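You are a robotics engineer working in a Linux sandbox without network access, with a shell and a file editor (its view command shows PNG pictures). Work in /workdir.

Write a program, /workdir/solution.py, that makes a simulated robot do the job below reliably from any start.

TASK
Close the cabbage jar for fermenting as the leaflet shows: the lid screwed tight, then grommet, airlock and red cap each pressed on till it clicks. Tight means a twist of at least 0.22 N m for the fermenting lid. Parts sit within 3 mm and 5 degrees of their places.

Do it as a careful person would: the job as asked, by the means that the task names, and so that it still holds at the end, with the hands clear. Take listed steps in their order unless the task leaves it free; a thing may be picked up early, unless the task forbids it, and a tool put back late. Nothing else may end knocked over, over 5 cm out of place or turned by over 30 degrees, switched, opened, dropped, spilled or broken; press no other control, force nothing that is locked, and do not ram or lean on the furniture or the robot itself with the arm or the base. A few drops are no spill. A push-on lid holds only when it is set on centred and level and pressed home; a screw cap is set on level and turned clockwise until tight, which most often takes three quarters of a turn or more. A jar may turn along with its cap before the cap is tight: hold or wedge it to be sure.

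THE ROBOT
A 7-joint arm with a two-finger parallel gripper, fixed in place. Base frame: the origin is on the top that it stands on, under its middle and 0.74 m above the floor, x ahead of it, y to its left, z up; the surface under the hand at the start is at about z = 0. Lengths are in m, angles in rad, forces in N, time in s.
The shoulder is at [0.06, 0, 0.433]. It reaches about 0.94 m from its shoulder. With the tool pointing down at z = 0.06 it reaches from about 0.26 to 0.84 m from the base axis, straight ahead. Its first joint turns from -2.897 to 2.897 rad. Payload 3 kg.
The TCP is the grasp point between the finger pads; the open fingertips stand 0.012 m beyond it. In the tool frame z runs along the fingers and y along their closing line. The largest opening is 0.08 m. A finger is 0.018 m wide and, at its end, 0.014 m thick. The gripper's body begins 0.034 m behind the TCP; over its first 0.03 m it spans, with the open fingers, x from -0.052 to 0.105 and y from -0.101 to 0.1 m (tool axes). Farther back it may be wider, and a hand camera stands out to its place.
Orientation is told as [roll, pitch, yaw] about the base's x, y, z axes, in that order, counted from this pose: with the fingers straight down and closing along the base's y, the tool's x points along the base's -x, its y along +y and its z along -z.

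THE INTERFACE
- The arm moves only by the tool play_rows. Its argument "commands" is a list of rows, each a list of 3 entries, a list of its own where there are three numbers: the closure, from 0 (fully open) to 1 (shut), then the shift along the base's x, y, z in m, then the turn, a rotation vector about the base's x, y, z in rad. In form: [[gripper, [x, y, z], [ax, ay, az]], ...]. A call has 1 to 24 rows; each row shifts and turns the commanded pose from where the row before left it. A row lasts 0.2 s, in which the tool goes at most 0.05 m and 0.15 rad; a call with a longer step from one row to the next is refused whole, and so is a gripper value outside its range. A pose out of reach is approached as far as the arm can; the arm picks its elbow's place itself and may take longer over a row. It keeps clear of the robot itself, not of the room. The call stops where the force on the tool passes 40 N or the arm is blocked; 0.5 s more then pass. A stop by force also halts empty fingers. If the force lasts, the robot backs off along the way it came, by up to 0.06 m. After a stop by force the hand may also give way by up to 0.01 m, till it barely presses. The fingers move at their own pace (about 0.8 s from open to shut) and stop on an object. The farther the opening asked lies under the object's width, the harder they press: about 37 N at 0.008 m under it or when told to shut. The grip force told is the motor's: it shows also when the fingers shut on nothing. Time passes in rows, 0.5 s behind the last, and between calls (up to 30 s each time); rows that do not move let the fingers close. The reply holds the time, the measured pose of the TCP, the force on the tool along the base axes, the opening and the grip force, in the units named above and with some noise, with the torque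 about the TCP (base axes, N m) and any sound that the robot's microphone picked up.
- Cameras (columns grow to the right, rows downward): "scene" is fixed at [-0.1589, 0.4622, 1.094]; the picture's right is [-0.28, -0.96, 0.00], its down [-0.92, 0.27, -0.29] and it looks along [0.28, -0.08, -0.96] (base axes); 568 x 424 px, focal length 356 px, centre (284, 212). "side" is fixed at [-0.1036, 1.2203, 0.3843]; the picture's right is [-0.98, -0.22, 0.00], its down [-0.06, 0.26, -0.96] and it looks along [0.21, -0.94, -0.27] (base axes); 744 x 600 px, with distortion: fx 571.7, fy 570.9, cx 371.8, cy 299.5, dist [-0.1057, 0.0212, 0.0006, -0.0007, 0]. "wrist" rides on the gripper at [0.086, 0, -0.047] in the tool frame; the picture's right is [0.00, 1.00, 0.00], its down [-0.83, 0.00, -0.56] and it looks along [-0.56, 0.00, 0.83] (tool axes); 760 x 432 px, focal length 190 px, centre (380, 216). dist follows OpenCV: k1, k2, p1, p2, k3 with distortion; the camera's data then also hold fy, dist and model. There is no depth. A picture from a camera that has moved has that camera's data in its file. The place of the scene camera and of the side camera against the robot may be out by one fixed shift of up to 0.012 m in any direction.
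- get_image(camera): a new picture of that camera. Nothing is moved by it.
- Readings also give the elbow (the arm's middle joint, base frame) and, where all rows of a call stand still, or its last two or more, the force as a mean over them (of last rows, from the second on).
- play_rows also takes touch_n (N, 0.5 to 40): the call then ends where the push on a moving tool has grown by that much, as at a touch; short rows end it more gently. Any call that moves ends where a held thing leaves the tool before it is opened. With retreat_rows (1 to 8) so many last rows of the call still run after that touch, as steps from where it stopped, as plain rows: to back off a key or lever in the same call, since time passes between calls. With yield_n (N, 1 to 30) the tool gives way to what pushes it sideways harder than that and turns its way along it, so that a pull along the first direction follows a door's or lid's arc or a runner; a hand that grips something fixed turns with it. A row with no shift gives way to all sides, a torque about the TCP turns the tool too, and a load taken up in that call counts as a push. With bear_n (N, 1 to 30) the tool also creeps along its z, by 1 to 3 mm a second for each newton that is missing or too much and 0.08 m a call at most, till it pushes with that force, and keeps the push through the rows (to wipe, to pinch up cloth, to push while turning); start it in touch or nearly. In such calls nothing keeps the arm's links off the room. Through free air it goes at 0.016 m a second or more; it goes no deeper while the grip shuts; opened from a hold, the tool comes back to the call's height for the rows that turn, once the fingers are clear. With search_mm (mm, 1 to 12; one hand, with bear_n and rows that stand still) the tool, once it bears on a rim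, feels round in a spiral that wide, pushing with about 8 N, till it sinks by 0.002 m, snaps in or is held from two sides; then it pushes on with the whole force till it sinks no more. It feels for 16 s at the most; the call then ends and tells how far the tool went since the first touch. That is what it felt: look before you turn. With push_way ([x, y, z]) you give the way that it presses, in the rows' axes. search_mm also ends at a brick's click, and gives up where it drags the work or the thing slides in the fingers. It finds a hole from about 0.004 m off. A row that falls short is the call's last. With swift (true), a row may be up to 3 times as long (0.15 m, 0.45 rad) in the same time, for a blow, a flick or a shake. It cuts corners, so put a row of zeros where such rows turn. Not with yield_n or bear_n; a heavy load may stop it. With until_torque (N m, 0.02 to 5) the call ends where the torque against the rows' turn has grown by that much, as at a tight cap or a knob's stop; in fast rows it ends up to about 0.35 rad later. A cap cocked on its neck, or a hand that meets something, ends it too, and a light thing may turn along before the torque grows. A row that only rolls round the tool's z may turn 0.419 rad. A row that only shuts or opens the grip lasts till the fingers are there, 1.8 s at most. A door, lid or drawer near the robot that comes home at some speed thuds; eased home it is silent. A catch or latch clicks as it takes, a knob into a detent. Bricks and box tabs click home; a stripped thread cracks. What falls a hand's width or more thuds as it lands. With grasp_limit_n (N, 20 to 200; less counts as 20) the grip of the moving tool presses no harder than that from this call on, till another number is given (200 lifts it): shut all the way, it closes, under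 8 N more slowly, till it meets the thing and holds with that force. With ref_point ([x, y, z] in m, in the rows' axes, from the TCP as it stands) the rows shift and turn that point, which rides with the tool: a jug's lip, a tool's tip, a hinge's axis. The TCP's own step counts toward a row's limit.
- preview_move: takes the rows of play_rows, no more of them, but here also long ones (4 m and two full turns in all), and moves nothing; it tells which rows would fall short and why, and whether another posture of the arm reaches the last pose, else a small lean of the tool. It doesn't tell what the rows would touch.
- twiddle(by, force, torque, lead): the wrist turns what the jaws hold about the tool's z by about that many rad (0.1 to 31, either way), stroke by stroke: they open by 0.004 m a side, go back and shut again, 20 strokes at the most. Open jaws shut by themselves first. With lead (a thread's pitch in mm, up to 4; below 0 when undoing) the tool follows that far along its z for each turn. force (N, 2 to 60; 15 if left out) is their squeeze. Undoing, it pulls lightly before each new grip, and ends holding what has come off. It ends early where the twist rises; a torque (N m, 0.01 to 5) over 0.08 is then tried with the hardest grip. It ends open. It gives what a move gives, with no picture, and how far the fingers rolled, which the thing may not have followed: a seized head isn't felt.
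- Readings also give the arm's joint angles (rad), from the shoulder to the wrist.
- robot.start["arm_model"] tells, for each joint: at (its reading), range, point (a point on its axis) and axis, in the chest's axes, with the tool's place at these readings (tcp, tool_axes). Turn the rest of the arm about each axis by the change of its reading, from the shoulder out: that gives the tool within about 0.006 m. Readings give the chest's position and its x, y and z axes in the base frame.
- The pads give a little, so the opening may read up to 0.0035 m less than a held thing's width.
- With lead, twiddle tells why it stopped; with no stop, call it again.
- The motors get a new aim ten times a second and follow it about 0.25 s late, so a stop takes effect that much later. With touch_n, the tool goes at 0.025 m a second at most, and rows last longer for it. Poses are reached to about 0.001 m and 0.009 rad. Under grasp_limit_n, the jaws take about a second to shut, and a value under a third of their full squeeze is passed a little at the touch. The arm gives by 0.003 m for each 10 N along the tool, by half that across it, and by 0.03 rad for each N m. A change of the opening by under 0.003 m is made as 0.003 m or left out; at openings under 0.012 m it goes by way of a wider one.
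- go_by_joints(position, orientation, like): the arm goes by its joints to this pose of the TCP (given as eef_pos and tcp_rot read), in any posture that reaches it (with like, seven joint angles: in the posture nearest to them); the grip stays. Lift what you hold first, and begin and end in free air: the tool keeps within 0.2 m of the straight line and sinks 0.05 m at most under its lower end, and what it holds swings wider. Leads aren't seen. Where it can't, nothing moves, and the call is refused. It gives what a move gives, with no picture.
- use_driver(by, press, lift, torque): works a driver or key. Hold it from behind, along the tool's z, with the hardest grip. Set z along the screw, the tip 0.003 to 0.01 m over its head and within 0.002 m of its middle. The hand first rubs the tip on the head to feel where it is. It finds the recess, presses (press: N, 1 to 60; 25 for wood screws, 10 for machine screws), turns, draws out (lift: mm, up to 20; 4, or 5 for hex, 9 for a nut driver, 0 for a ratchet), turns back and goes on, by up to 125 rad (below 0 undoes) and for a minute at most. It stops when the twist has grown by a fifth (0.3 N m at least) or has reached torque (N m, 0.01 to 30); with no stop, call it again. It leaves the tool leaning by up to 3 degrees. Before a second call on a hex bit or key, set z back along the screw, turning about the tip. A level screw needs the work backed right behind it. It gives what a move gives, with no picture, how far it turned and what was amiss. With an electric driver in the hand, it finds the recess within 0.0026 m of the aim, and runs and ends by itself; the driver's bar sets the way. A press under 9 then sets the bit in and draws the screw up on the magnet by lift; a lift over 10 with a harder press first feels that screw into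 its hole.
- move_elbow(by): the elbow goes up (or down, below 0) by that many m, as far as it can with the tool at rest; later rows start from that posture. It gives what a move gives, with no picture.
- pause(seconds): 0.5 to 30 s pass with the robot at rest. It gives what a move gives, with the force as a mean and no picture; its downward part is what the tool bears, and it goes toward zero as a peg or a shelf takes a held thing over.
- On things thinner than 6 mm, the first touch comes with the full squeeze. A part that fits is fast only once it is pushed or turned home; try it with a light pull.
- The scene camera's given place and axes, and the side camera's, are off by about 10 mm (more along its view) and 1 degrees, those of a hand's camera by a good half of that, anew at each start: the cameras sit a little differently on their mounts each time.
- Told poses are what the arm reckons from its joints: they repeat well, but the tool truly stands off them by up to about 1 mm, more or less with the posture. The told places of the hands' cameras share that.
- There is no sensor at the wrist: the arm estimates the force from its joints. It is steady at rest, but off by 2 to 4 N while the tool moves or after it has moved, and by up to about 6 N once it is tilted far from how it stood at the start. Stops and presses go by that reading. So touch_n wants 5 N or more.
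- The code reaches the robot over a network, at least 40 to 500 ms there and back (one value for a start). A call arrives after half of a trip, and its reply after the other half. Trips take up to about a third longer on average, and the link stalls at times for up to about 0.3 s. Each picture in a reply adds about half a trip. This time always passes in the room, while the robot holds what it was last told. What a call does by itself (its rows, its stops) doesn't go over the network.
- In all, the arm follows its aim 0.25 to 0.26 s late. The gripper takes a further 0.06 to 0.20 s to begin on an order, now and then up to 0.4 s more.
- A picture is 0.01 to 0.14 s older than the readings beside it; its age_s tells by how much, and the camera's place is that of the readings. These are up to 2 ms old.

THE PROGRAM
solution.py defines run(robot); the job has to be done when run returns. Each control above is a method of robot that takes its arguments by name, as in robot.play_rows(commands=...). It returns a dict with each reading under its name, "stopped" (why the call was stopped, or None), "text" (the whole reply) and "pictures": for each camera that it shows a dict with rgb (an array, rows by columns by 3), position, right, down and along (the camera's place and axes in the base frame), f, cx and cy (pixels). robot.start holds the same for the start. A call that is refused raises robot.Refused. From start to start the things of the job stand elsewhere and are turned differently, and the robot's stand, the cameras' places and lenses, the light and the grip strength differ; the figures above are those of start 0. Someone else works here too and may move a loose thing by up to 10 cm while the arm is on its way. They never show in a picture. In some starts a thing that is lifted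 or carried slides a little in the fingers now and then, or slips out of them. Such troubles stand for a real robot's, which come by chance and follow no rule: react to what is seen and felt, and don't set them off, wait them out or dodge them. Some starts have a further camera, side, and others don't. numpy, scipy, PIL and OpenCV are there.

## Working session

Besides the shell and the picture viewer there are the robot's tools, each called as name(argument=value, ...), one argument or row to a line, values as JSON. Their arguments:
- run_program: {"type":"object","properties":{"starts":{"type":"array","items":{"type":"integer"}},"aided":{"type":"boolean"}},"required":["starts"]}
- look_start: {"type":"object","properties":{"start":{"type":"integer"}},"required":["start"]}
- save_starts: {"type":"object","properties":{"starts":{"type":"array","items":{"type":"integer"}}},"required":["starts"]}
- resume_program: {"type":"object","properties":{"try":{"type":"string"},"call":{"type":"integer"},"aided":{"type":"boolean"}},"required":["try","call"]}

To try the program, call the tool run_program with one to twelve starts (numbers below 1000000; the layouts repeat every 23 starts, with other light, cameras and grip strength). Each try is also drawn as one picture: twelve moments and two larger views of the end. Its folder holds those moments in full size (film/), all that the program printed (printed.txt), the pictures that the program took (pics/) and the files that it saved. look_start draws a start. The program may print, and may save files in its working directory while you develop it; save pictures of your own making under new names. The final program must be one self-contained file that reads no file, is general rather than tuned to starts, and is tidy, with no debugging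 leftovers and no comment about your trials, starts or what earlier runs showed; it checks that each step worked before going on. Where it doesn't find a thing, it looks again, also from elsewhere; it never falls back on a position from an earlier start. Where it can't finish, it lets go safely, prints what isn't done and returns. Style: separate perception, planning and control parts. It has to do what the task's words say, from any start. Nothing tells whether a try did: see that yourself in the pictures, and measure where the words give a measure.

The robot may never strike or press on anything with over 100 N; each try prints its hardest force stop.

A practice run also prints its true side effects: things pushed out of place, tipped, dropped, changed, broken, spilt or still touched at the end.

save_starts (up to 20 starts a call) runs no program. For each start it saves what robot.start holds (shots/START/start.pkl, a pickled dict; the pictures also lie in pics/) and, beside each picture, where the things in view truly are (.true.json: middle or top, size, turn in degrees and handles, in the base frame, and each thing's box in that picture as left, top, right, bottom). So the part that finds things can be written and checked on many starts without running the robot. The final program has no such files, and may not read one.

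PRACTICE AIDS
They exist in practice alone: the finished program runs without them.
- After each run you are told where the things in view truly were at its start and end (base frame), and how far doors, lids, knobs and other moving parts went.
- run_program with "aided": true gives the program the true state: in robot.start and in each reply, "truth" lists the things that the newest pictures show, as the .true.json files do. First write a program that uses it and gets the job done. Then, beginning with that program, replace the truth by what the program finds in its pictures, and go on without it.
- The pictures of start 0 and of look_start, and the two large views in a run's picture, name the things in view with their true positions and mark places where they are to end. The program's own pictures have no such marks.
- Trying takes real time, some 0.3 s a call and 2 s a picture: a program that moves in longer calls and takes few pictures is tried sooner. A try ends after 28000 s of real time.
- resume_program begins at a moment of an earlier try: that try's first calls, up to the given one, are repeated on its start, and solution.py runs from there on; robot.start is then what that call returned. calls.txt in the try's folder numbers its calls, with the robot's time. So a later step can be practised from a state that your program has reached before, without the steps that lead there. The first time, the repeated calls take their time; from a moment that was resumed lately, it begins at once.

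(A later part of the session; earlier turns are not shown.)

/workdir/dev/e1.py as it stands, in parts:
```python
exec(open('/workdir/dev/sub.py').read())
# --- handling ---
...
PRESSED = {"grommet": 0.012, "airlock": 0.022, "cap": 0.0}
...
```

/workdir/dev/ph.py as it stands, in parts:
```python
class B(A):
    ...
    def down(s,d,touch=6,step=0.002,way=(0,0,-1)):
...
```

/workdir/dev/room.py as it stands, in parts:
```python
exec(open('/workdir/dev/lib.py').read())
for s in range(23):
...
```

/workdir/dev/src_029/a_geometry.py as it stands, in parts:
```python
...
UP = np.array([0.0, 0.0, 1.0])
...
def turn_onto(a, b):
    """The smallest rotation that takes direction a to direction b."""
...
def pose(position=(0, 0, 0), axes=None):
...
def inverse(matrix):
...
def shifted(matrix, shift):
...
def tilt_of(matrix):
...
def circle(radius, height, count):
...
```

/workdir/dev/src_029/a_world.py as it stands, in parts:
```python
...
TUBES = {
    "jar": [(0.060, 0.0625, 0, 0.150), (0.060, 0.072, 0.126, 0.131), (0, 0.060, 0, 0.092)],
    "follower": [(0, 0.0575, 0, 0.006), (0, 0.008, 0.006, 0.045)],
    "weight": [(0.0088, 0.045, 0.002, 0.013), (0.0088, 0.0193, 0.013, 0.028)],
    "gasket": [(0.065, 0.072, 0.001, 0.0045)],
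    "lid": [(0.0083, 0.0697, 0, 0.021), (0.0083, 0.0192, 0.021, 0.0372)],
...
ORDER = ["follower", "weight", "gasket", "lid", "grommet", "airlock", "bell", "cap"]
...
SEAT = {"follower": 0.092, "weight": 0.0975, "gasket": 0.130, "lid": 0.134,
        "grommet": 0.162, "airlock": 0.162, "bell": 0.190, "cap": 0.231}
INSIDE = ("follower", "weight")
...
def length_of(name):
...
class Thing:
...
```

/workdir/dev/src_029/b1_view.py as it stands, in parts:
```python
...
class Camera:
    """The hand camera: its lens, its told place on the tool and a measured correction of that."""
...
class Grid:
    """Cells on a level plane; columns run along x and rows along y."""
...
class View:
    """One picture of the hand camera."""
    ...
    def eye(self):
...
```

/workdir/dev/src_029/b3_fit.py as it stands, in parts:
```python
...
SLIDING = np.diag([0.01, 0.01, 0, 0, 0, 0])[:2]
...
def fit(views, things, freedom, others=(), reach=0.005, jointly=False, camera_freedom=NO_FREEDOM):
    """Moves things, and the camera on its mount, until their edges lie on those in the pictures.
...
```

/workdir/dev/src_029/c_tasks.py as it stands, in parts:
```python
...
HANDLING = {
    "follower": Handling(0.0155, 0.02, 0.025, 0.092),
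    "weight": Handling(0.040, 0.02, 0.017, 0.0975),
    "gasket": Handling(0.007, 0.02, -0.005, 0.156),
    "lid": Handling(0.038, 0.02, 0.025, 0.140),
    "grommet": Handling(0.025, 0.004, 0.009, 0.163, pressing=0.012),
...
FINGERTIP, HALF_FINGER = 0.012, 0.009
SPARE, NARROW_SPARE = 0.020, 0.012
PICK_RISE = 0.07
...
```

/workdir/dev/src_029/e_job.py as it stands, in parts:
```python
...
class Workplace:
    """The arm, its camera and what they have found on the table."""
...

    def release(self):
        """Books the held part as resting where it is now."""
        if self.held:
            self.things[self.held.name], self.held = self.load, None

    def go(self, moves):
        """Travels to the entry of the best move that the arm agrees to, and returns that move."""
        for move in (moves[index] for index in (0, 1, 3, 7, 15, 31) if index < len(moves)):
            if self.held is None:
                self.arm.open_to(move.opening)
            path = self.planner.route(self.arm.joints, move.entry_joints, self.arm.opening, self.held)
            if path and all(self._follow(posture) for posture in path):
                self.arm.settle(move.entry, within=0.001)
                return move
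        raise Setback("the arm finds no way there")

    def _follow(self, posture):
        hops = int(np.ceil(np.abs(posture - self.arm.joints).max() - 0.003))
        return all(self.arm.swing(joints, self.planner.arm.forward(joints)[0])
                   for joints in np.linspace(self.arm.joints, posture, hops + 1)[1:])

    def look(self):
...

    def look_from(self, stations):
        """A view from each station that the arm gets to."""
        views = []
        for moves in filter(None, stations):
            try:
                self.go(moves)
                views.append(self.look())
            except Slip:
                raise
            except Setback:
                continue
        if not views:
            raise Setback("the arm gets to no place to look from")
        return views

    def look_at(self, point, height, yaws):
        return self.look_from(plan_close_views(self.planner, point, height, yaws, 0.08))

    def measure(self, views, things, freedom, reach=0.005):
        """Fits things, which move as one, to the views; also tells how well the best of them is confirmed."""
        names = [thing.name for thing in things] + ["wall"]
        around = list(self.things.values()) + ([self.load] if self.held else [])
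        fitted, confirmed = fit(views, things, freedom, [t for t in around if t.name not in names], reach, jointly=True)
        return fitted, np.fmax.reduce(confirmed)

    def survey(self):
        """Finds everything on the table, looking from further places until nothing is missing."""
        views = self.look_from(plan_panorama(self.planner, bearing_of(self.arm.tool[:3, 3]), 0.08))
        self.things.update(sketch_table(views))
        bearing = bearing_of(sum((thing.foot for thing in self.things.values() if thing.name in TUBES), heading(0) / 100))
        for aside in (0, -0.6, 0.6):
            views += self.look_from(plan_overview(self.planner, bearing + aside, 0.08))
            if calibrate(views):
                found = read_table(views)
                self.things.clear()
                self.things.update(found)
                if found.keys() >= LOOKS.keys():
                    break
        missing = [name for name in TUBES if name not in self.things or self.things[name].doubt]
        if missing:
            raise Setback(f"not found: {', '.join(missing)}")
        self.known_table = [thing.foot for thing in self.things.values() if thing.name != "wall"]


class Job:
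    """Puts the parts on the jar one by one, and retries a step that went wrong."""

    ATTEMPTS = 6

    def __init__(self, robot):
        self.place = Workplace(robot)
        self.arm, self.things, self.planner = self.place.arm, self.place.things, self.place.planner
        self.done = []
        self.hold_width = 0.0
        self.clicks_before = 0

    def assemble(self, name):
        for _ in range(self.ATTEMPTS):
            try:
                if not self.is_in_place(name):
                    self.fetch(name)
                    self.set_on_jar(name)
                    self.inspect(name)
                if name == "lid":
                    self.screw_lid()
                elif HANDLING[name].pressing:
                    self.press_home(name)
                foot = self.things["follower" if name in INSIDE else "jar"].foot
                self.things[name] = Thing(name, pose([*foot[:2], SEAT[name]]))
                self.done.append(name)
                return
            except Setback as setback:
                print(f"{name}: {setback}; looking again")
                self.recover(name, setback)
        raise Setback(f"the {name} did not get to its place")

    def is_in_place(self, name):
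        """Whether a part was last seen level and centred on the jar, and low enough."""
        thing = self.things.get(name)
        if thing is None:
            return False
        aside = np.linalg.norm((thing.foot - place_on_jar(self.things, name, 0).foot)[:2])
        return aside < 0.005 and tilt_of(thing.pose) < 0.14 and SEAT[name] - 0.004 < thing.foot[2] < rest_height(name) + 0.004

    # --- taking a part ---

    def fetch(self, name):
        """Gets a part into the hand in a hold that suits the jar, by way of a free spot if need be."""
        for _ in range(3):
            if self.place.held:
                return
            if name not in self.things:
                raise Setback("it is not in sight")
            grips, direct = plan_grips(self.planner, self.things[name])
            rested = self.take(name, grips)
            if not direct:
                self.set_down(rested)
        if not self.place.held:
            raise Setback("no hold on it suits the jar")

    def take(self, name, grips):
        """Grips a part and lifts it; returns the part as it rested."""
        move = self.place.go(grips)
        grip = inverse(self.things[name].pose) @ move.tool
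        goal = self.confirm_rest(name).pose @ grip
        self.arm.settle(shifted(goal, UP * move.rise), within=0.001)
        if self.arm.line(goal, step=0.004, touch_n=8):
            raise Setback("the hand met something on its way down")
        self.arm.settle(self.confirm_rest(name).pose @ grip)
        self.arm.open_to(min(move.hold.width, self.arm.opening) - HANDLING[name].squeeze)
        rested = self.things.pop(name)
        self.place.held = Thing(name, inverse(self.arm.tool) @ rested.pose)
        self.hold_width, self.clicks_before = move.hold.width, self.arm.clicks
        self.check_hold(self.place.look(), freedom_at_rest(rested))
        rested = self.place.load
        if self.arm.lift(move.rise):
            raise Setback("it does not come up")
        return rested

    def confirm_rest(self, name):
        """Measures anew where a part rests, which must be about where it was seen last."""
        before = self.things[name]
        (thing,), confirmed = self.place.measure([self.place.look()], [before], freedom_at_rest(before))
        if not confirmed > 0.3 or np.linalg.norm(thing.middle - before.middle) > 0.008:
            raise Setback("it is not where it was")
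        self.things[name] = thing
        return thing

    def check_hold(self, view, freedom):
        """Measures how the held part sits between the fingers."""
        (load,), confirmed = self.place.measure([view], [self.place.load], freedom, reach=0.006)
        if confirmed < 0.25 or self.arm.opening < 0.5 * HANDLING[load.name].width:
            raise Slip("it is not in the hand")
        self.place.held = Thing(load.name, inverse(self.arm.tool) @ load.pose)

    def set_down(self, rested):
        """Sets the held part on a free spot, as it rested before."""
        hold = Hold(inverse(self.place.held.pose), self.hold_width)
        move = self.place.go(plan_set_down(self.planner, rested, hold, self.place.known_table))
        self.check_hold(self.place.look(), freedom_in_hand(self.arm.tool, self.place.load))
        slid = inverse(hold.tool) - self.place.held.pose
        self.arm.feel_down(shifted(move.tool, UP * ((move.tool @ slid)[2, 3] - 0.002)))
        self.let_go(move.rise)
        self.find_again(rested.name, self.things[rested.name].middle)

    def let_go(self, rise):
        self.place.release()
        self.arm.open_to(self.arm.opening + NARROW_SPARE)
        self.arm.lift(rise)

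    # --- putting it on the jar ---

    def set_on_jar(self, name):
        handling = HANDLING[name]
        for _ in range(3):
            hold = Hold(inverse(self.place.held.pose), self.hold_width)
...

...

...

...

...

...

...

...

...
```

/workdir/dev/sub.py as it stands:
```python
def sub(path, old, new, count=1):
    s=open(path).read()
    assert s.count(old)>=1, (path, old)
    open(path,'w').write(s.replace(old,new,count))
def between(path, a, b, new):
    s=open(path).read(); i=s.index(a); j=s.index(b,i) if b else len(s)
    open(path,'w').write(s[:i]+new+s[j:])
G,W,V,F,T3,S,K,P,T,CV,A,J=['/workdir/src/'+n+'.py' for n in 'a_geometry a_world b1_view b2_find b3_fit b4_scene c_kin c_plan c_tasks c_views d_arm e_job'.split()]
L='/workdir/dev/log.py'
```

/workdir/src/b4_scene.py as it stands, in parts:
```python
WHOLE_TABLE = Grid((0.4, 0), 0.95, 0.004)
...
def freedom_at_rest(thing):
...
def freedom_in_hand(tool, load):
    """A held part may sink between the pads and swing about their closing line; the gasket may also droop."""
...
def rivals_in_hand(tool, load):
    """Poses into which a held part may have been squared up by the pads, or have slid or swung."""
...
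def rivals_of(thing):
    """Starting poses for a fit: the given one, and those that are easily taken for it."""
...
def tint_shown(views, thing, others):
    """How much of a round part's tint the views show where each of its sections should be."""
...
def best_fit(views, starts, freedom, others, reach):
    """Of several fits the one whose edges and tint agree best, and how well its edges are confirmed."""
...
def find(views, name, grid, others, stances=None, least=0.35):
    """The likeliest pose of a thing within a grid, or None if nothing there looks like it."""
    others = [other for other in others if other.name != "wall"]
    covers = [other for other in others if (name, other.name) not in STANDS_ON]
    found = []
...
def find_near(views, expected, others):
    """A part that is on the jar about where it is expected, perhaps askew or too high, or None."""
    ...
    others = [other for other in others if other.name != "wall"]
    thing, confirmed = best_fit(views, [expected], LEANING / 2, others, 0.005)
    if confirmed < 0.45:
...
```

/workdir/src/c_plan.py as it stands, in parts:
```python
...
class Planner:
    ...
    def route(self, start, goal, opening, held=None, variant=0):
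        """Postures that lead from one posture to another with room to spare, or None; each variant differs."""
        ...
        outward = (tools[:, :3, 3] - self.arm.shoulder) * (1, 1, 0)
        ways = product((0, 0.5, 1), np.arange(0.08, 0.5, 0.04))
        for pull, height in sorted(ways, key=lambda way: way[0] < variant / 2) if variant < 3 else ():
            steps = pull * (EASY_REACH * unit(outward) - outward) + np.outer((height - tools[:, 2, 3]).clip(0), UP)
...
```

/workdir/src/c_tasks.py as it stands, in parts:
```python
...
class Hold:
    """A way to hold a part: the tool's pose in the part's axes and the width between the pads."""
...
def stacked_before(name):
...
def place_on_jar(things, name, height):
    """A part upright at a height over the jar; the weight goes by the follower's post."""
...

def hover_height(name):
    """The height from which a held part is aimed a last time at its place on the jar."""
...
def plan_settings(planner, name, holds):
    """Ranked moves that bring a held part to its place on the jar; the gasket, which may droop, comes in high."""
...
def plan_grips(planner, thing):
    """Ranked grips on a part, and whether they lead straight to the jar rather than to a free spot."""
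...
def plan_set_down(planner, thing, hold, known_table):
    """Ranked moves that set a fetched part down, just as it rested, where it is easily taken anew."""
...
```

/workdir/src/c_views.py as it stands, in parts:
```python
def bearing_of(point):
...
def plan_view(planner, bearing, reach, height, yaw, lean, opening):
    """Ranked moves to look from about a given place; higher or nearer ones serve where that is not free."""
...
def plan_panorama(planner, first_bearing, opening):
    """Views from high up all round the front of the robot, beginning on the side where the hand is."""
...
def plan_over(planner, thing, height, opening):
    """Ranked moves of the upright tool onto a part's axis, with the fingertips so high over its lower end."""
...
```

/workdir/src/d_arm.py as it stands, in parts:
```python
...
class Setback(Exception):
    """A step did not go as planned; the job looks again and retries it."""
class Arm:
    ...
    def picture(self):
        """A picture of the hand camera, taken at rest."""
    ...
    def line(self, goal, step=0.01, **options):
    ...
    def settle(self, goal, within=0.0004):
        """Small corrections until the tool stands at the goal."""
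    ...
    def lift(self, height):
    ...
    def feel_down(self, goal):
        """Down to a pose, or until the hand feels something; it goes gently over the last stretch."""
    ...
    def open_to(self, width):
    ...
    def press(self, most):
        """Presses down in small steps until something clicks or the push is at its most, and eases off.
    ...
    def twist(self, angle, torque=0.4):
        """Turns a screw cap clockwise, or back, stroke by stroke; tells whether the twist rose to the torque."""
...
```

```bash
cd /workdir; cat > dev/e2.py <<'EOF'
exec(open('/workdir/dev/sub.py').read())
sub(P,'''        ways = product((0, 0.5, 1), np.arange(0.08, 0.5, 0.04))
        for pull, height in sorted(ways, key=lambda way: way[0] < variant / 2) if variant < 3 else ():''',
'''        pulls = {0: (0, 0.5, 1), 1: (1,)}.get(variant, ())
        for pull, height in product(pulls, np.arange(0.08, 0.5, 0.04)):''')
between(J,'    def go(self, moves):','    def _follow','''    def go(self, moves):
        """Travels to the entry of the best move that the arm agrees to, and returns that move."""
        for variant, index in enumerate((0, 1, 3, 7, 15, 31) if moves else ()):
            move = moves[index % len(moves)]
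            if self.held is None:
                self.arm.open_to(move.opening)
            path = self.planner.route(self.arm.joints, move.entry_joints, self.arm.opening, self.held, variant % 3)
            if path and all(self._follow(posture) for posture in path):
                self.arm.settle(move.entry, within=0.001)
                return move
        raise Setback("the arm finds no way there")

''')
between(J,'    def look_from(','    def look_at(','''    def look_from(self, stations):
        """A view from each station that the arm gets to."""
        views = []
        for moves in stations:
            with suppress(Setback):
                self.go(moves)
                views.append(self.look())
        if not views:
            raise Setback("the arm gets to no place to look from")
        return views

''')
between(J,'    def measure(','    def survey(','''    def around(self, *names):
        """What may hide the named things from the camera."""
        things = list(self.things.values()) + ([self.load] if self.held else [])
        return [thing for thing in things if thing.name not in names + ("wall",)]

''')
between(J,'class Job:',None,'''class Job:
    """Puts the parts on the jar one by one, and retries a step that went wrong."""

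    ATTEMPTS = 8

    def __init__(self, robot):
        self.place = Workplace(robot)
        self.arm, self.things, self.planner = self.place.arm, self.place.things, self.place.planner
        self.done = []
        self.rested = None  # the held part as it rested before it was taken
        self.setbacks_in_hand = 0

    def assemble(self, name):
        for attempt in range(self.ATTEMPTS):
            try:
                if attempt:
                    self.recover(name)
                if not self.is_in_place(name):
                    self.fetch(name)
                    self.set_on_jar(name)
                    self.inspect(name)
                if name == "lid":
                    self.screw_lid()
                self.things[name] = place_on_jar(self.things, name, SEAT[name])
                self.press_home(name)
                self.done.append(name)
                return
            except Setback as setback:
                print(f"{name}: {setback}")
        raise Setback(f"the {name} did not get to its place")

    def is_in_place(self, name):
        """Whether a part was last seen level and centred on the jar, and low enough."""
        thing = self.things.get(name)
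        return bool(thing) and is_down(thing) and distance_aside(thing, place_on_jar(self.things, name, 0)) < 0.006

    # --- taking a part ---

    def fetch(self, name):
        """Gets a part into the hand in a hold that suits the jar, by way of a free spot if need be."""
        for _ in range(3):
            if self.place.held:
                return
            if name not in self.things:
                raise Setback("it is not in sight")
            grips, direct = plan_grips(self.planner, self.things[name])
            self.take(name, grips)
            if not direct:
                self.set_down()
                self.find_again(name, self.things[name].middle)
        if not self.place.held:
            raise Setback("no hold on it suits the jar")

    def take(self, name, grips):
        """Grips a part and lifts it."""
        move = self.place.go(grips)
        grip = inverse(self.things[name].pose) @ move.tool
        goal = self.confirm_rest(name).pose @ grip
        self.arm.settle(shifted(goal, UP * move.rise), within=0.001)
        if self.arm.line(goal, step=0.004, touch_n=8):
            raise Setback("the hand met something on its way down")
        self.arm.settle(self.confirm_rest(name).pose @ grip)
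        self.arm.grip(move.hold.width, HANDLING[name].squeeze)
        self.place.hold(self.things.pop(name))
        self.rested, self.setbacks_in_hand = self.place.load, 0
        self.check_hold(self.place.look(), freedom_at_rest(self.rested))
        self.rested = self.place.load
        if self.arm.lift(move.rise):
            raise Setback("it does not come up")

    def confirm_rest(self, name):
        """Measures anew where a part rests, which must be about where it was seen last."""
        before = self.things[name]
        thing, confirmed = best_fit([self.place.look()], rivals_of(before), freedom_at_rest(before),
                                    self.place.around(name), 0.005)
        if confirmed < 0.3 or np.linalg.norm(thing.middle - before.middle) > 0.008:
            raise Setback("it is not where it was")
        self.things[name] = thing
        return thing

    def check_hold(self, view, freedom=None):
        """Measures how the held part sits between the fingers."""
        tool, load = self.arm.tool, self.place.load
        if not self.arm.grips(HANDLING[load.name].width):
            raise Setback("it is not in the hand")
        freedom = freedom_in_hand(tool, load) if freedom is None else freedom
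        seen, confirmed = best_fit([view], [load], freedom, self.place.around(load.name), 0.006)
        if confirmed < 0.45:
            starts = [load] + rivals_in_hand(tool, load)
            seen, confirmed = best_fit([view], starts, freedom, self.place.around(load.name), 0.006)
        if confirmed < 0.25:
            raise Setback("it is not seen between the fingers")
        self.place.hold(seen)

    def set_down(self):
        """Sets the held part on a free spot, as it rested before."""
        hold = self.place.present_hold()
        move = self.place.go(plan_set_down(self.planner, self.rested, hold, self.place.known_table))
        with suppress(Setback):
            self.check_hold(self.place.look())
        slid = move.tool @ (inverse(hold.tool) - self.place.held.pose)
        self.arm.feel_down(shifted(move.tool, UP * (slid[2, 3] - 0.002)))
        self.let_go(move.rise)

    def let_go(self, rise):
        self.place.release()
        self.arm.open_to(self.arm.opening + NARROW_SPARE)
        self.arm.lift(rise)

    # --- putting it on the jar ---

    def set_on_jar(self, name):
        for _ in range(3):
            move = self.place.go(plan_settings(self.planner, name, {self.place.present_hold(): 0.0}))
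            self.sight(name)
            if tilt_of(self.place.load.pose) < 0.07:
                break
        self.arm.settle(self.aim(name, HANDLING[name].let_go + move.rise), within=0.001)
        if self.arm.line(self.aim(name, hover_height(name)), step=0.003, touch_n=7):
            raise Setback("it met something above the jar")
        self.sight(name)
        if HANDLING[name].fall:
            self.lower_over_rim(name)
        else:
            self.lower_to_rest(name)
        self.let_go(move.rise)

    def lower_to_rest(self, name):
        """Lowers the held part by touch; if it meets a rim, a light push and then a search guide it in."""
        level = HANDLING[name].rest
        self.arm.settle(self.aim(name, hover_height(name)))
        if not self.arm.feel_down(self.aim(name, level - 0.006)):
            raise Setback("it found nothing to rest on")
        for search in ({}, {"search_mm": 4}):
            if self.place.load.foot[2] > level + 0.004:
                self.arm.hold(5, bear_n=7, push_way=[0, 0, -1], **search)
        if self.place.load.foot[2] > level + 0.004:
            raise Setback("it caught on an edge")

    def lower_over_rim(self, name):
        """Lowers the held part to where it is let go; if it meets a rim, it tries again a little to one side."""
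        level = HANDLING[name].let_go
        for aside in [np.zeros(3), *circle(0.0015, 0, 6)]:
            self.arm.settle(shifted(self.aim(name, hover_height(name)), aside))
            touched = self.arm.feel_down(shifted(self.aim(name, level), aside))
            if not touched or self.place.load.foot[2] < level + 0.002:
                return
            self.arm.lift(0.005)
        raise Setback("it caught on an edge")

    def sight(self, name):
        """Measures the held part and the jar under it in one picture."""
        view = self.place.look()
        self.check_hold(view)
        self.confirm_stack([view], name)

    def confirm_stack(self, views, name):
        """Measures anew where the jar stands, by the topmost things on it that fit tightly."""
        stack = stacked_before(name)
        marks = ["airlock"] if "airlock" in stack else [mark for mark in ("lid", "grommet") if mark in stack] or ["jar"]
        fitted, confirmed = fit(views, [self.things[mark] for mark in marks], SLIDING / 4,
                                self.place.around(*marks), 0.003, jointly=True)
        shift = fitted[0].foot - self.things[marks[0]].foot
        if np.fmax.reduce(confirmed) < 0.2 or np.linalg.norm(shift) > 0.006:
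            raise Setback("the jar is not where it was")
        self.shift_stack(name, shift)

    def shift_stack(self, name, shift):
        """Books the jar and all that is on it before the named part as shifted over the table."""
        for below in stacked_before(name):
            self.things[below] = Thing(below, shifted(self.things[below].pose, shift * (1, 1, 0)))

    def aim(self, name, height):
        """The tool pose, next to the present one, that has the held part upright over its place."""
        load = self.place.load
        levelled = turn_onto(load.axis, UP) if tilt_of(load.pose) > 0.025 else np.eye(3)
        target = pose(place_on_jar(self.things, name, height).foot, levelled @ load.pose[:3, :3])
        return target @ inverse(self.place.held.pose)

    def inspect(self, name):
        """Checks that a part that was let go has come to rest in its place."""
        self.find_on_jar(self.look_at_jar(name), name)
        if not self.is_in_place(name):
            raise Setback("it does not sit right")

    def look_at_jar(self, name):
        height = max(HANDLING[name].rest + length_of(name), 0.15) + 0.06
        return self.place.look_at(self.things["jar"].foot, height, (-60, 60))

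    def find_on_jar(self, views, name):
        """Finds a part about its place on the jar; a lid that is down hides the jar, and so tells where that is."""
        self.things.pop(name, None)
        thing = find_near(views, place_on_jar(self.things, name, HANDLING[name].rest), self.place.around(name))
        if thing:
            self.things[name] = thing
            if name == "lid" and is_down(thing):
                self.shift_stack(name, thing.foot - self.things["jar"].foot)

    # --- making it fast ---

    def screw_lid(self):
        """Turns the lid until the twist has risen twice, and feels whether it has gone all the way down."""
        handling = HANDLING["lid"]
        move = self.place.go(plan_over(self.planner, self.things["lid"], handling.tips, handling.width + SPARE))
        tight = 0
        for turns in range(7):
            if not self.arm.feel_down(shifted(self.arm.tool, UP * (move.tool[2, 3] - 0.014 - self.arm.tool[2, 3]))):
                raise Setback("the fingers do not find it")
            foot = self.arm.tool[2, 3] - FINGERTIP - TUBES["lid"][0][3]
            self.arm.lift(0.003)
            if tight == 2 or turns == 6:
                break
            tight = tight + 1 if self.arm.twist(2 * np.pi) else 0
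        if tight < 2:
            raise Setback("it does not get tight")
        if foot > SEAT["lid"] + 0.004:
            self.arm.twist(-2 * np.pi)
            raise Setback("it has stopped too high")
        self.arm.lift(0.03)

    def press_home(self, name):
        """Presses on the topmost push fit until each one so far has clicked in and none has come out again."""
        fits = [part for part in stacked_before(name) + [name] if part in PRESSED]
        for attempt in range(4):
            if self.arm.catches >= len(fits):
                return
            top = self.things[fits[-1]]
            if attempt:
                self.reseat(top)
            move = self.place.go(plan_over(self.planner, top, length_of(top.name), PRESSED[top.name]))
            self.arm.settle(shifted(move.tool, UP * 0.012))
            if self.arm.feel_down(shifted(move.tool, -UP * 0.004)):
                self.arm.press(30)
            self.arm.lift(0.03)
        if self.arm.catches < len(fits):
            raise Setback("it did not click")

    def reseat(self, thing):
        """Lifts a part a little and sets it back, so that a catch that has come out can take again."""
        handling = HANDLING[thing.name]
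        move = self.place.go(plan_over(self.planner, thing, handling.tips + 0.002, handling.width + NARROW_SPARE))
        if self.arm.line(move.tool, step=0.003, touch_n=7):
            raise Setback("the hand met something on its way down")
        self.arm.grip(handling.width, handling.squeeze)
        self.arm.line(shifted(self.arm.tool, UP * 0.005), step=0.001)
        self.arm.feel_down(shifted(move.tool, UP * 0.001))
        self.let_go(move.rise)

    # --- after a setback ---

    def recover(self, name):
        """Draws the hand back and finds the jar and the part anew; a part that troubles twice is taken anew."""
        self.draw_back()
        self.setbacks_in_hand += 1
        if self.place.held and self.setbacks_in_hand > 1:
            self.set_down()
        near = self.things[name].middle if name in self.things else self.arm.tool[:3, 3]
        at_jar = np.linalg.norm((near - self.things["jar"].foot)[:2]) < 0.09
        views = self.find_jar_again(name) if at_jar else []
        if not self.place.held:
            self.things.pop(name, None)
            if at_jar:
                self.find_on_jar(views, name)
            if name not in self.things:
                self.find_again(name, near)

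    def draw_back(self):
        """Frees an empty hand, or keeps hold of a part, and rises."""
        if self.place.held and not self.arm.grips(HANDLING[self.place.held.name].width):
            self.place.release()
        if not self.place.held:
            self.arm.open_to(self.arm.opening + NARROW_SPARE)
        self.arm.lift(0.05)

    def find_jar_again(self, name):
        """Finds the jar by the plainest thing on it, wherever it has been pushed; returns the views."""
        views = self.look_at_jar(name)
        with suppress(Setback):
            self.confirm_stack(views, name)
            return views
        stack = stacked_before(name) + [name] * (self.place.held is None)
        foot, others = self.things["jar"].foot, self.place.around(*stack)
        for mark in [mark for mark in ("lid", "gasket", "weight", "jar") if mark in stack]:
            stance = pose(UP * (HANDLING[mark].rest if mark == name else SEAT.get(mark, 0)))
            found = find(views, mark, Grid(foot, 0.2, 0.003), others, [([stance], SLIDING)])
            if found:
                self.shift_stack(name, found.foot - foot)
                break
        return views

    def find_again(self, name, near):
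        """Looks for a part around a point, then all over the table."""
        self.things.pop(name, None)
        views = self.place.look_at(near, 0.22, (-80, 0, 80))
        thing = find(views, name, Grid(near, 0.17, 0.002), self.things.values())
        if thing is None:
            views += self.place.look_from(plan_panorama(self.planner, bearing_of(near), 0.08))
            thing = find(views, name, WHOLE_TABLE, self.things.values(), least=0.55)
        if thing:
            self.things[name] = thing

    def withdraw(self):
        """Leaves the hand empty and clear of everything."""
        with suppress(Setback):
            self.draw_back()
            if self.place.held:
                self.set_down()
        with suppress(Setback):
            if self.place.held:
                self.arm.feel_down(shifted(self.arm.tool, -UP * self.arm.tool[2, 3]))
                self.let_go(PICK_RISE)
            self.place.go(plan_view(self.planner, bearing_of(self.arm.tool[:3, 3]), 0.4, 0.38, 0, 0, 0.08))


def run(robot):
    job = Job(robot)
    try:
        job.place.survey()
        for name in ORDER:
            job.assemble(name)
        print("The jar is closed.")
    except Setback as setback:
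        print(f"Stopped: {setback}. Not done: {', '.join(name for name in ORDER if name not in job.done)}.")
    job.withdraw()
''')
sub(J,'''    def release(self):''','''    def hold(self, thing):
        """Books a part as held where it is now."""
        self.held = Thing(thing.name, inverse(self.arm.tool) @ thing.pose)

    def present_hold(self):
        return Hold(inverse(self.held.pose), self.arm.opening)

    def release(self):''')
sub(T,'def hover_height(name):','''def is_down(thing):
    """Whether a part is level and as low as it gets when it rests in its place."""
    return tilt_of(thing.pose) < 0.14 and SEAT[thing.name] - 0.004 < thing.foot[2] < HANDLING[thing.name].rest + 0.004


def distance_aside(a, b):
    return float(np.linalg.norm((a.foot - b.foot)[:2]))


def hover_height(name):''')
sub(S,'''    others = [other for other in others if other.name != "wall"]
    thing, confirmed = best_fit(views, [expected]''','''    thing, confirmed = best_fit(views, [expected]''')
EOF
python3 dev/e2.py; sed -n '/^def find_near/,/^def calibrate/p' src/b4_scene.py
```

```text
def find_near(views, expected, others):
    """A part that is on the jar about where it is expected, perhaps askew or too high, or None."""
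    if expected.name == "bell":
        return expected if top_shown(views, expected) > 0.3 else None
    thing, confirmed = best_fit(views, [expected], LEANING / 2, others, 0.005)
    if confirmed < 0.45:
        starts = [replace(expected, pose=shifted(expected.pose, UP * higher)) for higher in (0, 0.008, 0.016)]
        thing, confirmed = best_fit(views, starts, LEANING * 1.5, others, 0.010)
    return thing if confirmed > 0.35 else None


def calibrate(views):
```

```bash
cd /workdir; python3 - <<'EOF'
exec(open('/workdir/dev/sub.py').read())
sub(J,'''                self.things[name] = place_on_jar(self.things, name, SEAT[name])
''','''                foot = self.things["follower" if name in INSIDE else "jar"].foot
                self.things[name] = Thing(name, pose([*foot[:2], SEAT[name]]))
''')
open('dev/lib.py','a').write('''
def replay(run):
    """camera, fit records, and a function n,opening -> View"""
    from PIL import Image
    lens,tm,corr,rec=pickle.load(open(f'/workdir/runs/{run}/fits.pkl','rb'))
    cam=Camera.__new__(Camera); cam.lens,cam.told_mount,cam.correction=lens,tm,corr
    files=sorted(glob.glob(f'/workdir/runs/{run}/pics/*_wrist.png'),key=lambda f:int(f.split('/')[-1].split('_')[0]))
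    def view(n,opening):
        p=json.load(open(files[n][:-3]+'json')); p['rgb']=np.array(Image.open(files[n]).convert('RGB')); v=View(cam,p,opening); v.n=n; return v
    return cam,rec,view
def th(l): return [Thing(n,p) for n,p in l]
''')
EOF
cat dev/truth.py; cat > dev/t9.py <<'EOF'
exec(open('/workdir/dev/lib.py').read())
for run in sorted(glob.glob('/workdir/runs/029_start*')):
    run=run.split('/')[-1]; cam,rec,view=replay(run); seen=set()
    for r in rec:
        name=r['things'][0][0]; key=tuple(r['views'])
        if len(r['views'])==2 and name not in ('jar',) and len(r['things'])==1 and (key,name) not in seen and r['things'][0][1][2,3]>0.08:
            seen.add((key,name)); V=[view(*v) for v in r['views']]; t=Thing(name,r['out'][0]); u=r['truth'].get(name)
            print(run[4:],name,key[0][0],'conf %.2f tint %.2f'%(r['conf'][0],tint_shown(V,t,th(r['others']))),u and (np.round((t.middle-u['centre'])*1000),u['tilt']))
EOF
python3 dev/t9.py | sort -k2,2 -s | awk '{printf "%s\n",$0}' | cut -c1-100 | grep -v "^start[0-9]* lid"
```

```text
NAMES={'cabbage jar':'jar','cabbage follower':'follower','stoneware weight':'weight','jar gasket':'gasket','airlock bell':'bell','fermenting lid':'lid','lid grommet':'grommet','airlock body':'airlock','airlock cap':'cap','sauerkraut leaflet':'leaflet','airlock block':'block','gasket rest':'rest'}
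def true_things(L):
    out={}
    for t in L:
        if t['name'] not in NAMES: continue
        n=NAMES[t['name']]; y=np.radians(t['yaw']); c=np.array(t['centre'])
        R=rotation(UP*y)
        if t['tilt']>60 and n=='airlock': R=R@rotation([0,np.pi/2,0])
        out[n]=Thing(n,pose(c-R[:,2]*t['size'][2]/2,R)); out[n].tilt=t['tilt']
    if 'gasket' in out and 'rest' not in out and out['gasket'].foot[2]<0.02: out['rest']=Thing('rest',shifted(out['gasket'].pose,[0,0,-0.016]))
    if 'leaflet' in out: out['wall']=Thing('wall',out['leaflet'].pose)
    return out
start0 airlock 82 conf 0.68 tint 0.88 (array([ 0.,  0., -1.]), 0)
start1 airlock 64 conf 0.87 tint 0.78 (array([1., 1., 0.]), 0)
start10 airlock 82 conf 0.77 tint 0.83 (array([ 1., -0.,  0.]), 0)
start2 airlock 76 conf 0.17 tint 0.02 (array([276., -68., 184.]), 91)
start21 airlock 52 conf 0.73 tint 0.77 (array([-1., -0.,  1.]), 0)
start3 airlock 66 conf 0.79 tint 0.91 (array([-1., -1.,  1.]), 0)
start5 airlock 61 conf 0.86 tint 0.79 (array([-0., -0.,  0.]), 0)
start6 airlock 59 conf 0.73 tint 0.87 (array([ 0., -0.,  0.]), 0)
start7 airlock 59 conf 0.78 tint 0.87 (array([-1.,  0.,  0.]), 0)
start8 airlock 84 conf 0.78 tint 0.75 (array([-0., -0.,  1.]), 0)
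start0 cap 96 conf 0.85 tint 0.00 (array([-0.,  0., -2.]), 0)
start1 cap 78 conf 0.88 tint 0.98 (array([ 1.,  1., -1.]), 0)
start10 cap 96 conf 0.87 tint 0.99 (array([ 0., -1.,  0.]), 0)
start21 cap 66 conf 0.83 tint 0.98 (array([-1.,  0., -1.]), 0)
start3 cap 81 conf 0.88 tint 0.59 (array([-0., -0., -0.]), 0)
start5 cap 76 conf 0.86 tint 0.93 (array([ 0., -1., -1.]), 0)
start6 cap 73 conf 0.86 tint 0.93 (array([-1.,  0., -1.]), 0)
start7 cap 73 conf 0.82 tint 0.00 (array([-1.,  0., -1.]), 0)
start8 cap 98 conf 0.81 tint 0.95 (array([-0.,  0., -1.]), 0)
start0 follower 17 conf 0.49 tint 0.98 (array([-0., -1., -1.]), 0)
start1 follower 17 conf 0.58 tint 0.98 (array([ 1.,  1., -1.]), 0)
start10 follower 17 conf 0.65 tint 0.95 (array([ 1., -0.,  0.]), 0)
start2 follower 23 conf 0.57 tint 0.98 (array([ 1.,  0., -1.]), 0)
start21 follower 17 conf 0.57 tint 0.98 (array([-0., -0., -1.]), 0)
start3 follower 17 conf 0.61 tint 0.99 (array([ 0., -0., -1.]), 0)
start4 follower 24 conf 0.59 tint 0.97 (array([-1.,  1., -1.]), 0)
start5 follower 17 conf 0.64 tint 0.98 (array([-1., -1., -1.]), 0)
start6 follower 17 conf 0.67 tint 0.99 (array([-0.,  0., -1.]), 0)
start7 follower 24 conf 0.54 tint 0.99 (array([-1.,  0., -1.]), 0)
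start8 follower 17 conf 0.59 tint 0.99 (array([-1., -0., -1.]), 0)
start9 follower 17 conf 0.59 tint 0.96 (array([-0.,  1., -1.]), 0)
start0 gasket 31 conf 0.66 tint 0.77 (array([-0., -1.,  1.]), 0)
start1 gasket 38 conf 0.81 tint 0.78 (array([1., 1., 0.]), 0)
start10 gasket 53 conf 0.55 tint 0.47 (array([ -4.,  -5., -14.]), 11)
start2 gasket 48 conf 0.78 tint 0.88 (array([0., 0., 0.]), 0)
start21 gasket 31 conf 0.75 tint 0.86 (array([-1., -0.,  0.]), 0)
start3 gasket 38 conf 0.81 tint 0.73 (array([-0., -0.,  1.]), 0)
start4 gasket 38 conf 0.74 tint 0.79 (array([-0.,  0.,  0.]), 0)
start5 gasket 31 conf 0.81 tint 0.79 (array([-1., -0.,  1.]), 0)
start6 gasket 32 conf 0.76 tint 0.75 (array([-1., -0.,  0.]), 0)
start7 gasket 38 conf 0.79 tint 0.76 (array([-1.,  0.,  0.]), 0)
start8 gasket 34 conf 0.71 tint 0.79 (array([-0., -0.,  0.]), 0)
start9 gasket 31 conf 0.72 tint 0.73 (array([ 0.,  1., -0.]), 0)
start0 grommet 45 conf 0.70 tint 0.77 (array([ 0., -0., -1.]), 0)
start1 grommet 57 conf 0.66 tint 0.83 (array([0., 0., 0.]), 0)
start10 grommet 68 conf 0.77 tint 0.84 (array([ 0., -1.,  1.]), 0)
start2 grommet 64 conf 0.72 tint 0.84 (array([ 2.,  1., -1.]), 0)
start21 grommet 45 conf 0.68 tint 0.80 (array([-1., -1., -0.]), 0)
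start3 grommet 52 conf 0.70 tint 0.52 (array([-0., -0.,  0.]), 0)
start4 grommet 52 conf 0.77 tint 0.71 (array([-1.,  0., -1.]), 0)
start5 grommet 47 conf 0.76 tint 0.68 (array([ 0., -1., -1.]), 0)
start6 grommet 52 conf 0.71 tint 0.62 (array([-1.,  0., -1.]), 0)
start7 grommet 52 conf 0.68 tint 0.59 (array([-1.,  0., -0.]), 0)
start8 grommet 70 conf 0.69 tint 0.75 (array([-0., -0., -0.]), 0)
start0 weight 24 conf 0.58 tint 0.46 (array([ 0., -0., -2.]), 0)
start1 weight 31 conf 0.65 tint 0.65 (array([ 1.,  0., -1.]), 0)
start10 weight 43 conf 0.76 tint 0.54 (array([ 0., -1.,  0.]), 0)
start2 weight 41 conf 0.66 tint 0.64 (array([ 1.,  1., -1.]), 0)
start21 weight 24 conf 0.62 tint 0.65 (array([-1.,  0., -1.]), 0)
start3 weight 31 conf 0.72 tint 0.46 (array([ 0., -0., -0.]), 0)
start4 weight 31 conf 0.67 tint 0.39 (array([-1.,  1., -1.]), 0)
start5 weight 24 conf 0.74 tint 0.74 (array([-0.,  0., -1.]), 0)
start6 weight 24 conf 0.67 tint 0.56 (array([-0.,  0., -1.]), 0)
start7 weight 31 conf 0.65 tint 0.60 (array([-1.,  0., -1.]), 0)
start8 weight 24 conf 0.65 tint 0.47 (array([-0., -1., -0.]), 0)
start9 weight 24 conf 0.61 tint 0.68 (array([-0.,  1., -0.]), 0)
```

```bash
cd /workdir; wc -l src/*.py dev/*.py; cat dev/mk.sh; cat dev/log.py; cat dev/sum.py
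```

```text
    96 src/a_geometry.py
   111 src/a_world.py
   118 src/b1_view.py
    93 src/b2_find.py
   133 src/b3_fit.py
   136 src/b4_scene.py
   108 src/c_kin.py
   162 src/c_plan.py
   187 src/c_tasks.py
    37 src/c_views.py
   153 src/d_arm.py
   415 src/e_job.py
    37 dev/base.py
    38 dev/cal0.py
    27 dev/cal1.py
    19 dev/cal2.py
   127 dev/e1.py
   381 dev/e2.py
    15 dev/f2.py
    22 dev/f3.py
    29 dev/f4.py
     9 dev/f5.py
    25 dev/feas.py
    15 dev/hand.py
    54 dev/lib.py
    80 dev/log.py
    12 dev/mont.py
    15 dev/ph.py
    40 dev/ph2.py
    24 dev/plate.py
    17 dev/press.py
     8 dev/probe_a.py
    35 dev/probe_pop.py
    25 dev/probe_pry.py
    13 dev/probe_pull.py
    10 dev/probe_screw.py
    18 dev/probe_search.py
    32 dev/prof.py
     5 dev/prof2.py
     8 dev/room.py
    17 dev/show.py
     9 dev/sub.py
     4 dev/sum.py
     8 dev/summ.py
    19 dev/sv.py
    23 dev/t1.py
    18 dev/t2.py
    12 dev/t3.py
     7 dev/t4.py
    20 dev/t5.py
    13 dev/t6.py
    16 dev/t7.py
    16 dev/t8.py
     8 dev/t9.py
     9 dev/t_kin.py
    12 dev/truth.py
  3100 total
#!/bin/bash
# "mk.sh" builds the plain program, "mk.sh log" adds development logging
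cd /workdir
if [ "$1" = log ]; then cat src/*.py dev/truth.py dev/log.py $2 > solution.py; else cat src/*.py > solution.py; fi
python3 -c "import ast;ast.parse(open('solution.py').read())"; wc -l solution.py
# ---- development logging ----
import time as _time
_T={}; _n=[0,0]
def _log(*a): print(*a,flush=True)
_gp=Arm.picture
def _pic(self):
    self.hold(2); o=self.robot.get_image(camera='wrist'); _n[0]+=1; _T.clear()
    for t in o.get('truth',[]): _T[NAMES.get(t['name'])]=t
    if o.get('heard'): _log('   HEARD in picture',o['heard'])
    return o['pictures']['wrist']
Arm.picture=_pic
_no=Arm._note
def _note(self,r):
    if r.get('heard'): _log('   HEARD',r['heard'],'t',r['clock'])
    if r['stopped']: _log('   stop t',r['clock'],r['eef_pos'],r['contact_force'],r['stopped'][:70])
    return _no(self,r)
Arm._note=_note
_sw=Arm.swing
def _swing(self,j,t):
    ok=_sw(self,j,t)
    if not ok: _log('   REFUSED',np.round(self.joints,2),np.round(j,2))
    elif np.abs(self.joints-j).max()>0.6: _log('   posture off',np.round(self.joints-j,2))
    return ok
Arm.swing=_swing
def _err(t):
    u=_T.get(t.name)
    return '' if not u else 'err %s tilt %.0f/%d'%(np.round((t.middle-u['centre'])*1000,1),np.degrees(tilt_of(t.pose)),u['tilt'])
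_me=Workplace.measure
def _measure(self,views,things,freedom,reach=0.005):
    f,c=_me(self,views,things,freedom,reach)
    _log('  pic',_n[0],'fit','+'.join(t.name for t in things),'HELD' if self.held and self.held.name==things[0].name else '','conf %.2f'%c,'moved',np.round((f[0].middle-things[0].middle)*1000,1),_err(f[0]),'w %.4f ff %.1f'%(self.arm.opening,self.arm.reply['finger_force']))
    return f,c
Workplace.measure=_measure
def _trace(cls,name):
    g=getattr(cls,name)
    def w(self,*a):
        _log(name,*[x for x in a if isinstance(x,str)],'t',self.arm.reply['clock'],np.round(self.arm.tool[:3,3],4))
        return g(self,*a)
    setattr(cls,name,w)
for _k in ('take','set_down','let_go','set_on_jar','inspect','screw_lid','press_home','find_again','withdraw'): _trace(Job,_k)
_su=Workplace.survey
def _survey(self):
    _su(self); _log('survey',_n[0],'pics',np.round(self.camera.correction[:3,3]*1000,1),np.round(np.degrees(rotation_vector(self.camera.correction[:3,:3])),2))
    import pickle; pickle.dump((self.camera.correction,{k:t.pose for k,t in self.things.items()}),open('state.pkl','wb'))
Workplace.survey=_survey
_fi=find
def find(views,name,*a,**k):
    t=_fi(views,name,*a,**k)
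    if _n[0]>11 or t is None: _log('  find',name,t and (np.round(t.middle,3),_err(t)))
    return t
_ts=top_shown
def top_shown(v,t):
    c=_ts(v,t); _log('  pic',_n[0],'top_shown %.2f'%c); return c
_ho=Arm.hold
def _hold(self,rows=1,**o):
    r=_ho(self,rows,**o)
    if o: _log('   bear',o,self.reply['eef_pos'],self.reply['contact_force'])
    return r
Arm.hold=_hold
_lo=Workplace.look
def _look(self):
    v=_lo(self); v.n=_n[0]; return v
Workplace.look=_look
_rec=[]; _fit=fit
def fit(views,things,freedom,others=(),reach=0.005,jointly=False,camera_freedom=NO_FREEDOM):
    out=_fit(views,things,freedom,others,reach,jointly,camera_freedom)
    if _n[0]>11 and len(views)<=3:
        import pickle
        c=views[0].camera
        _rec.append(dict(views=[(v.n,v.opening) for v in views],things=[(t.name,t.pose) for t in things],others=[(t.name,t.pose) for t in others],freedom=freedom,reach=reach,jointly=jointly,truth=dict(_T),out=[t.pose for t in out[0]],conf=out[1]))
        pickle.dump((c.lens,c.told_mount,c.correction,_rec),open('fits.pkl','wb'))
    return out
_fn=find_near
def find_near(v,e,o):
    t=_fn(v,e,o); _log('  pic',_n[0],'find_near',e.name,'conf',_rec[-1]['conf'].round(2),t and (np.round((t.foot-e.foot)*1000,1),_err(t))); return t
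for _k in ('recover','find_jar_again'): _trace(Job,_k)
_run=run
def run(robot):
    try: _run(robot)
    finally: print(' '*1900+'.')
import sys,glob,re
for d in sorted(glob.glob(f'/workdir/runs/{sys.argv[1]}_start*'),key=lambda x:int(x.split('start')[1])):
    t=open(d+'/printed.txt').read().splitlines()
    print(d.split('/')[-1], '|', ' | '.join(l[:90] for l in t if re.match(r'(\w+: |Stopped|The jar|Traceback|\w*Error)',l) or 'REFUSED' in l or '40 N' in l or 'thud' in l or 'crack' in l))
```

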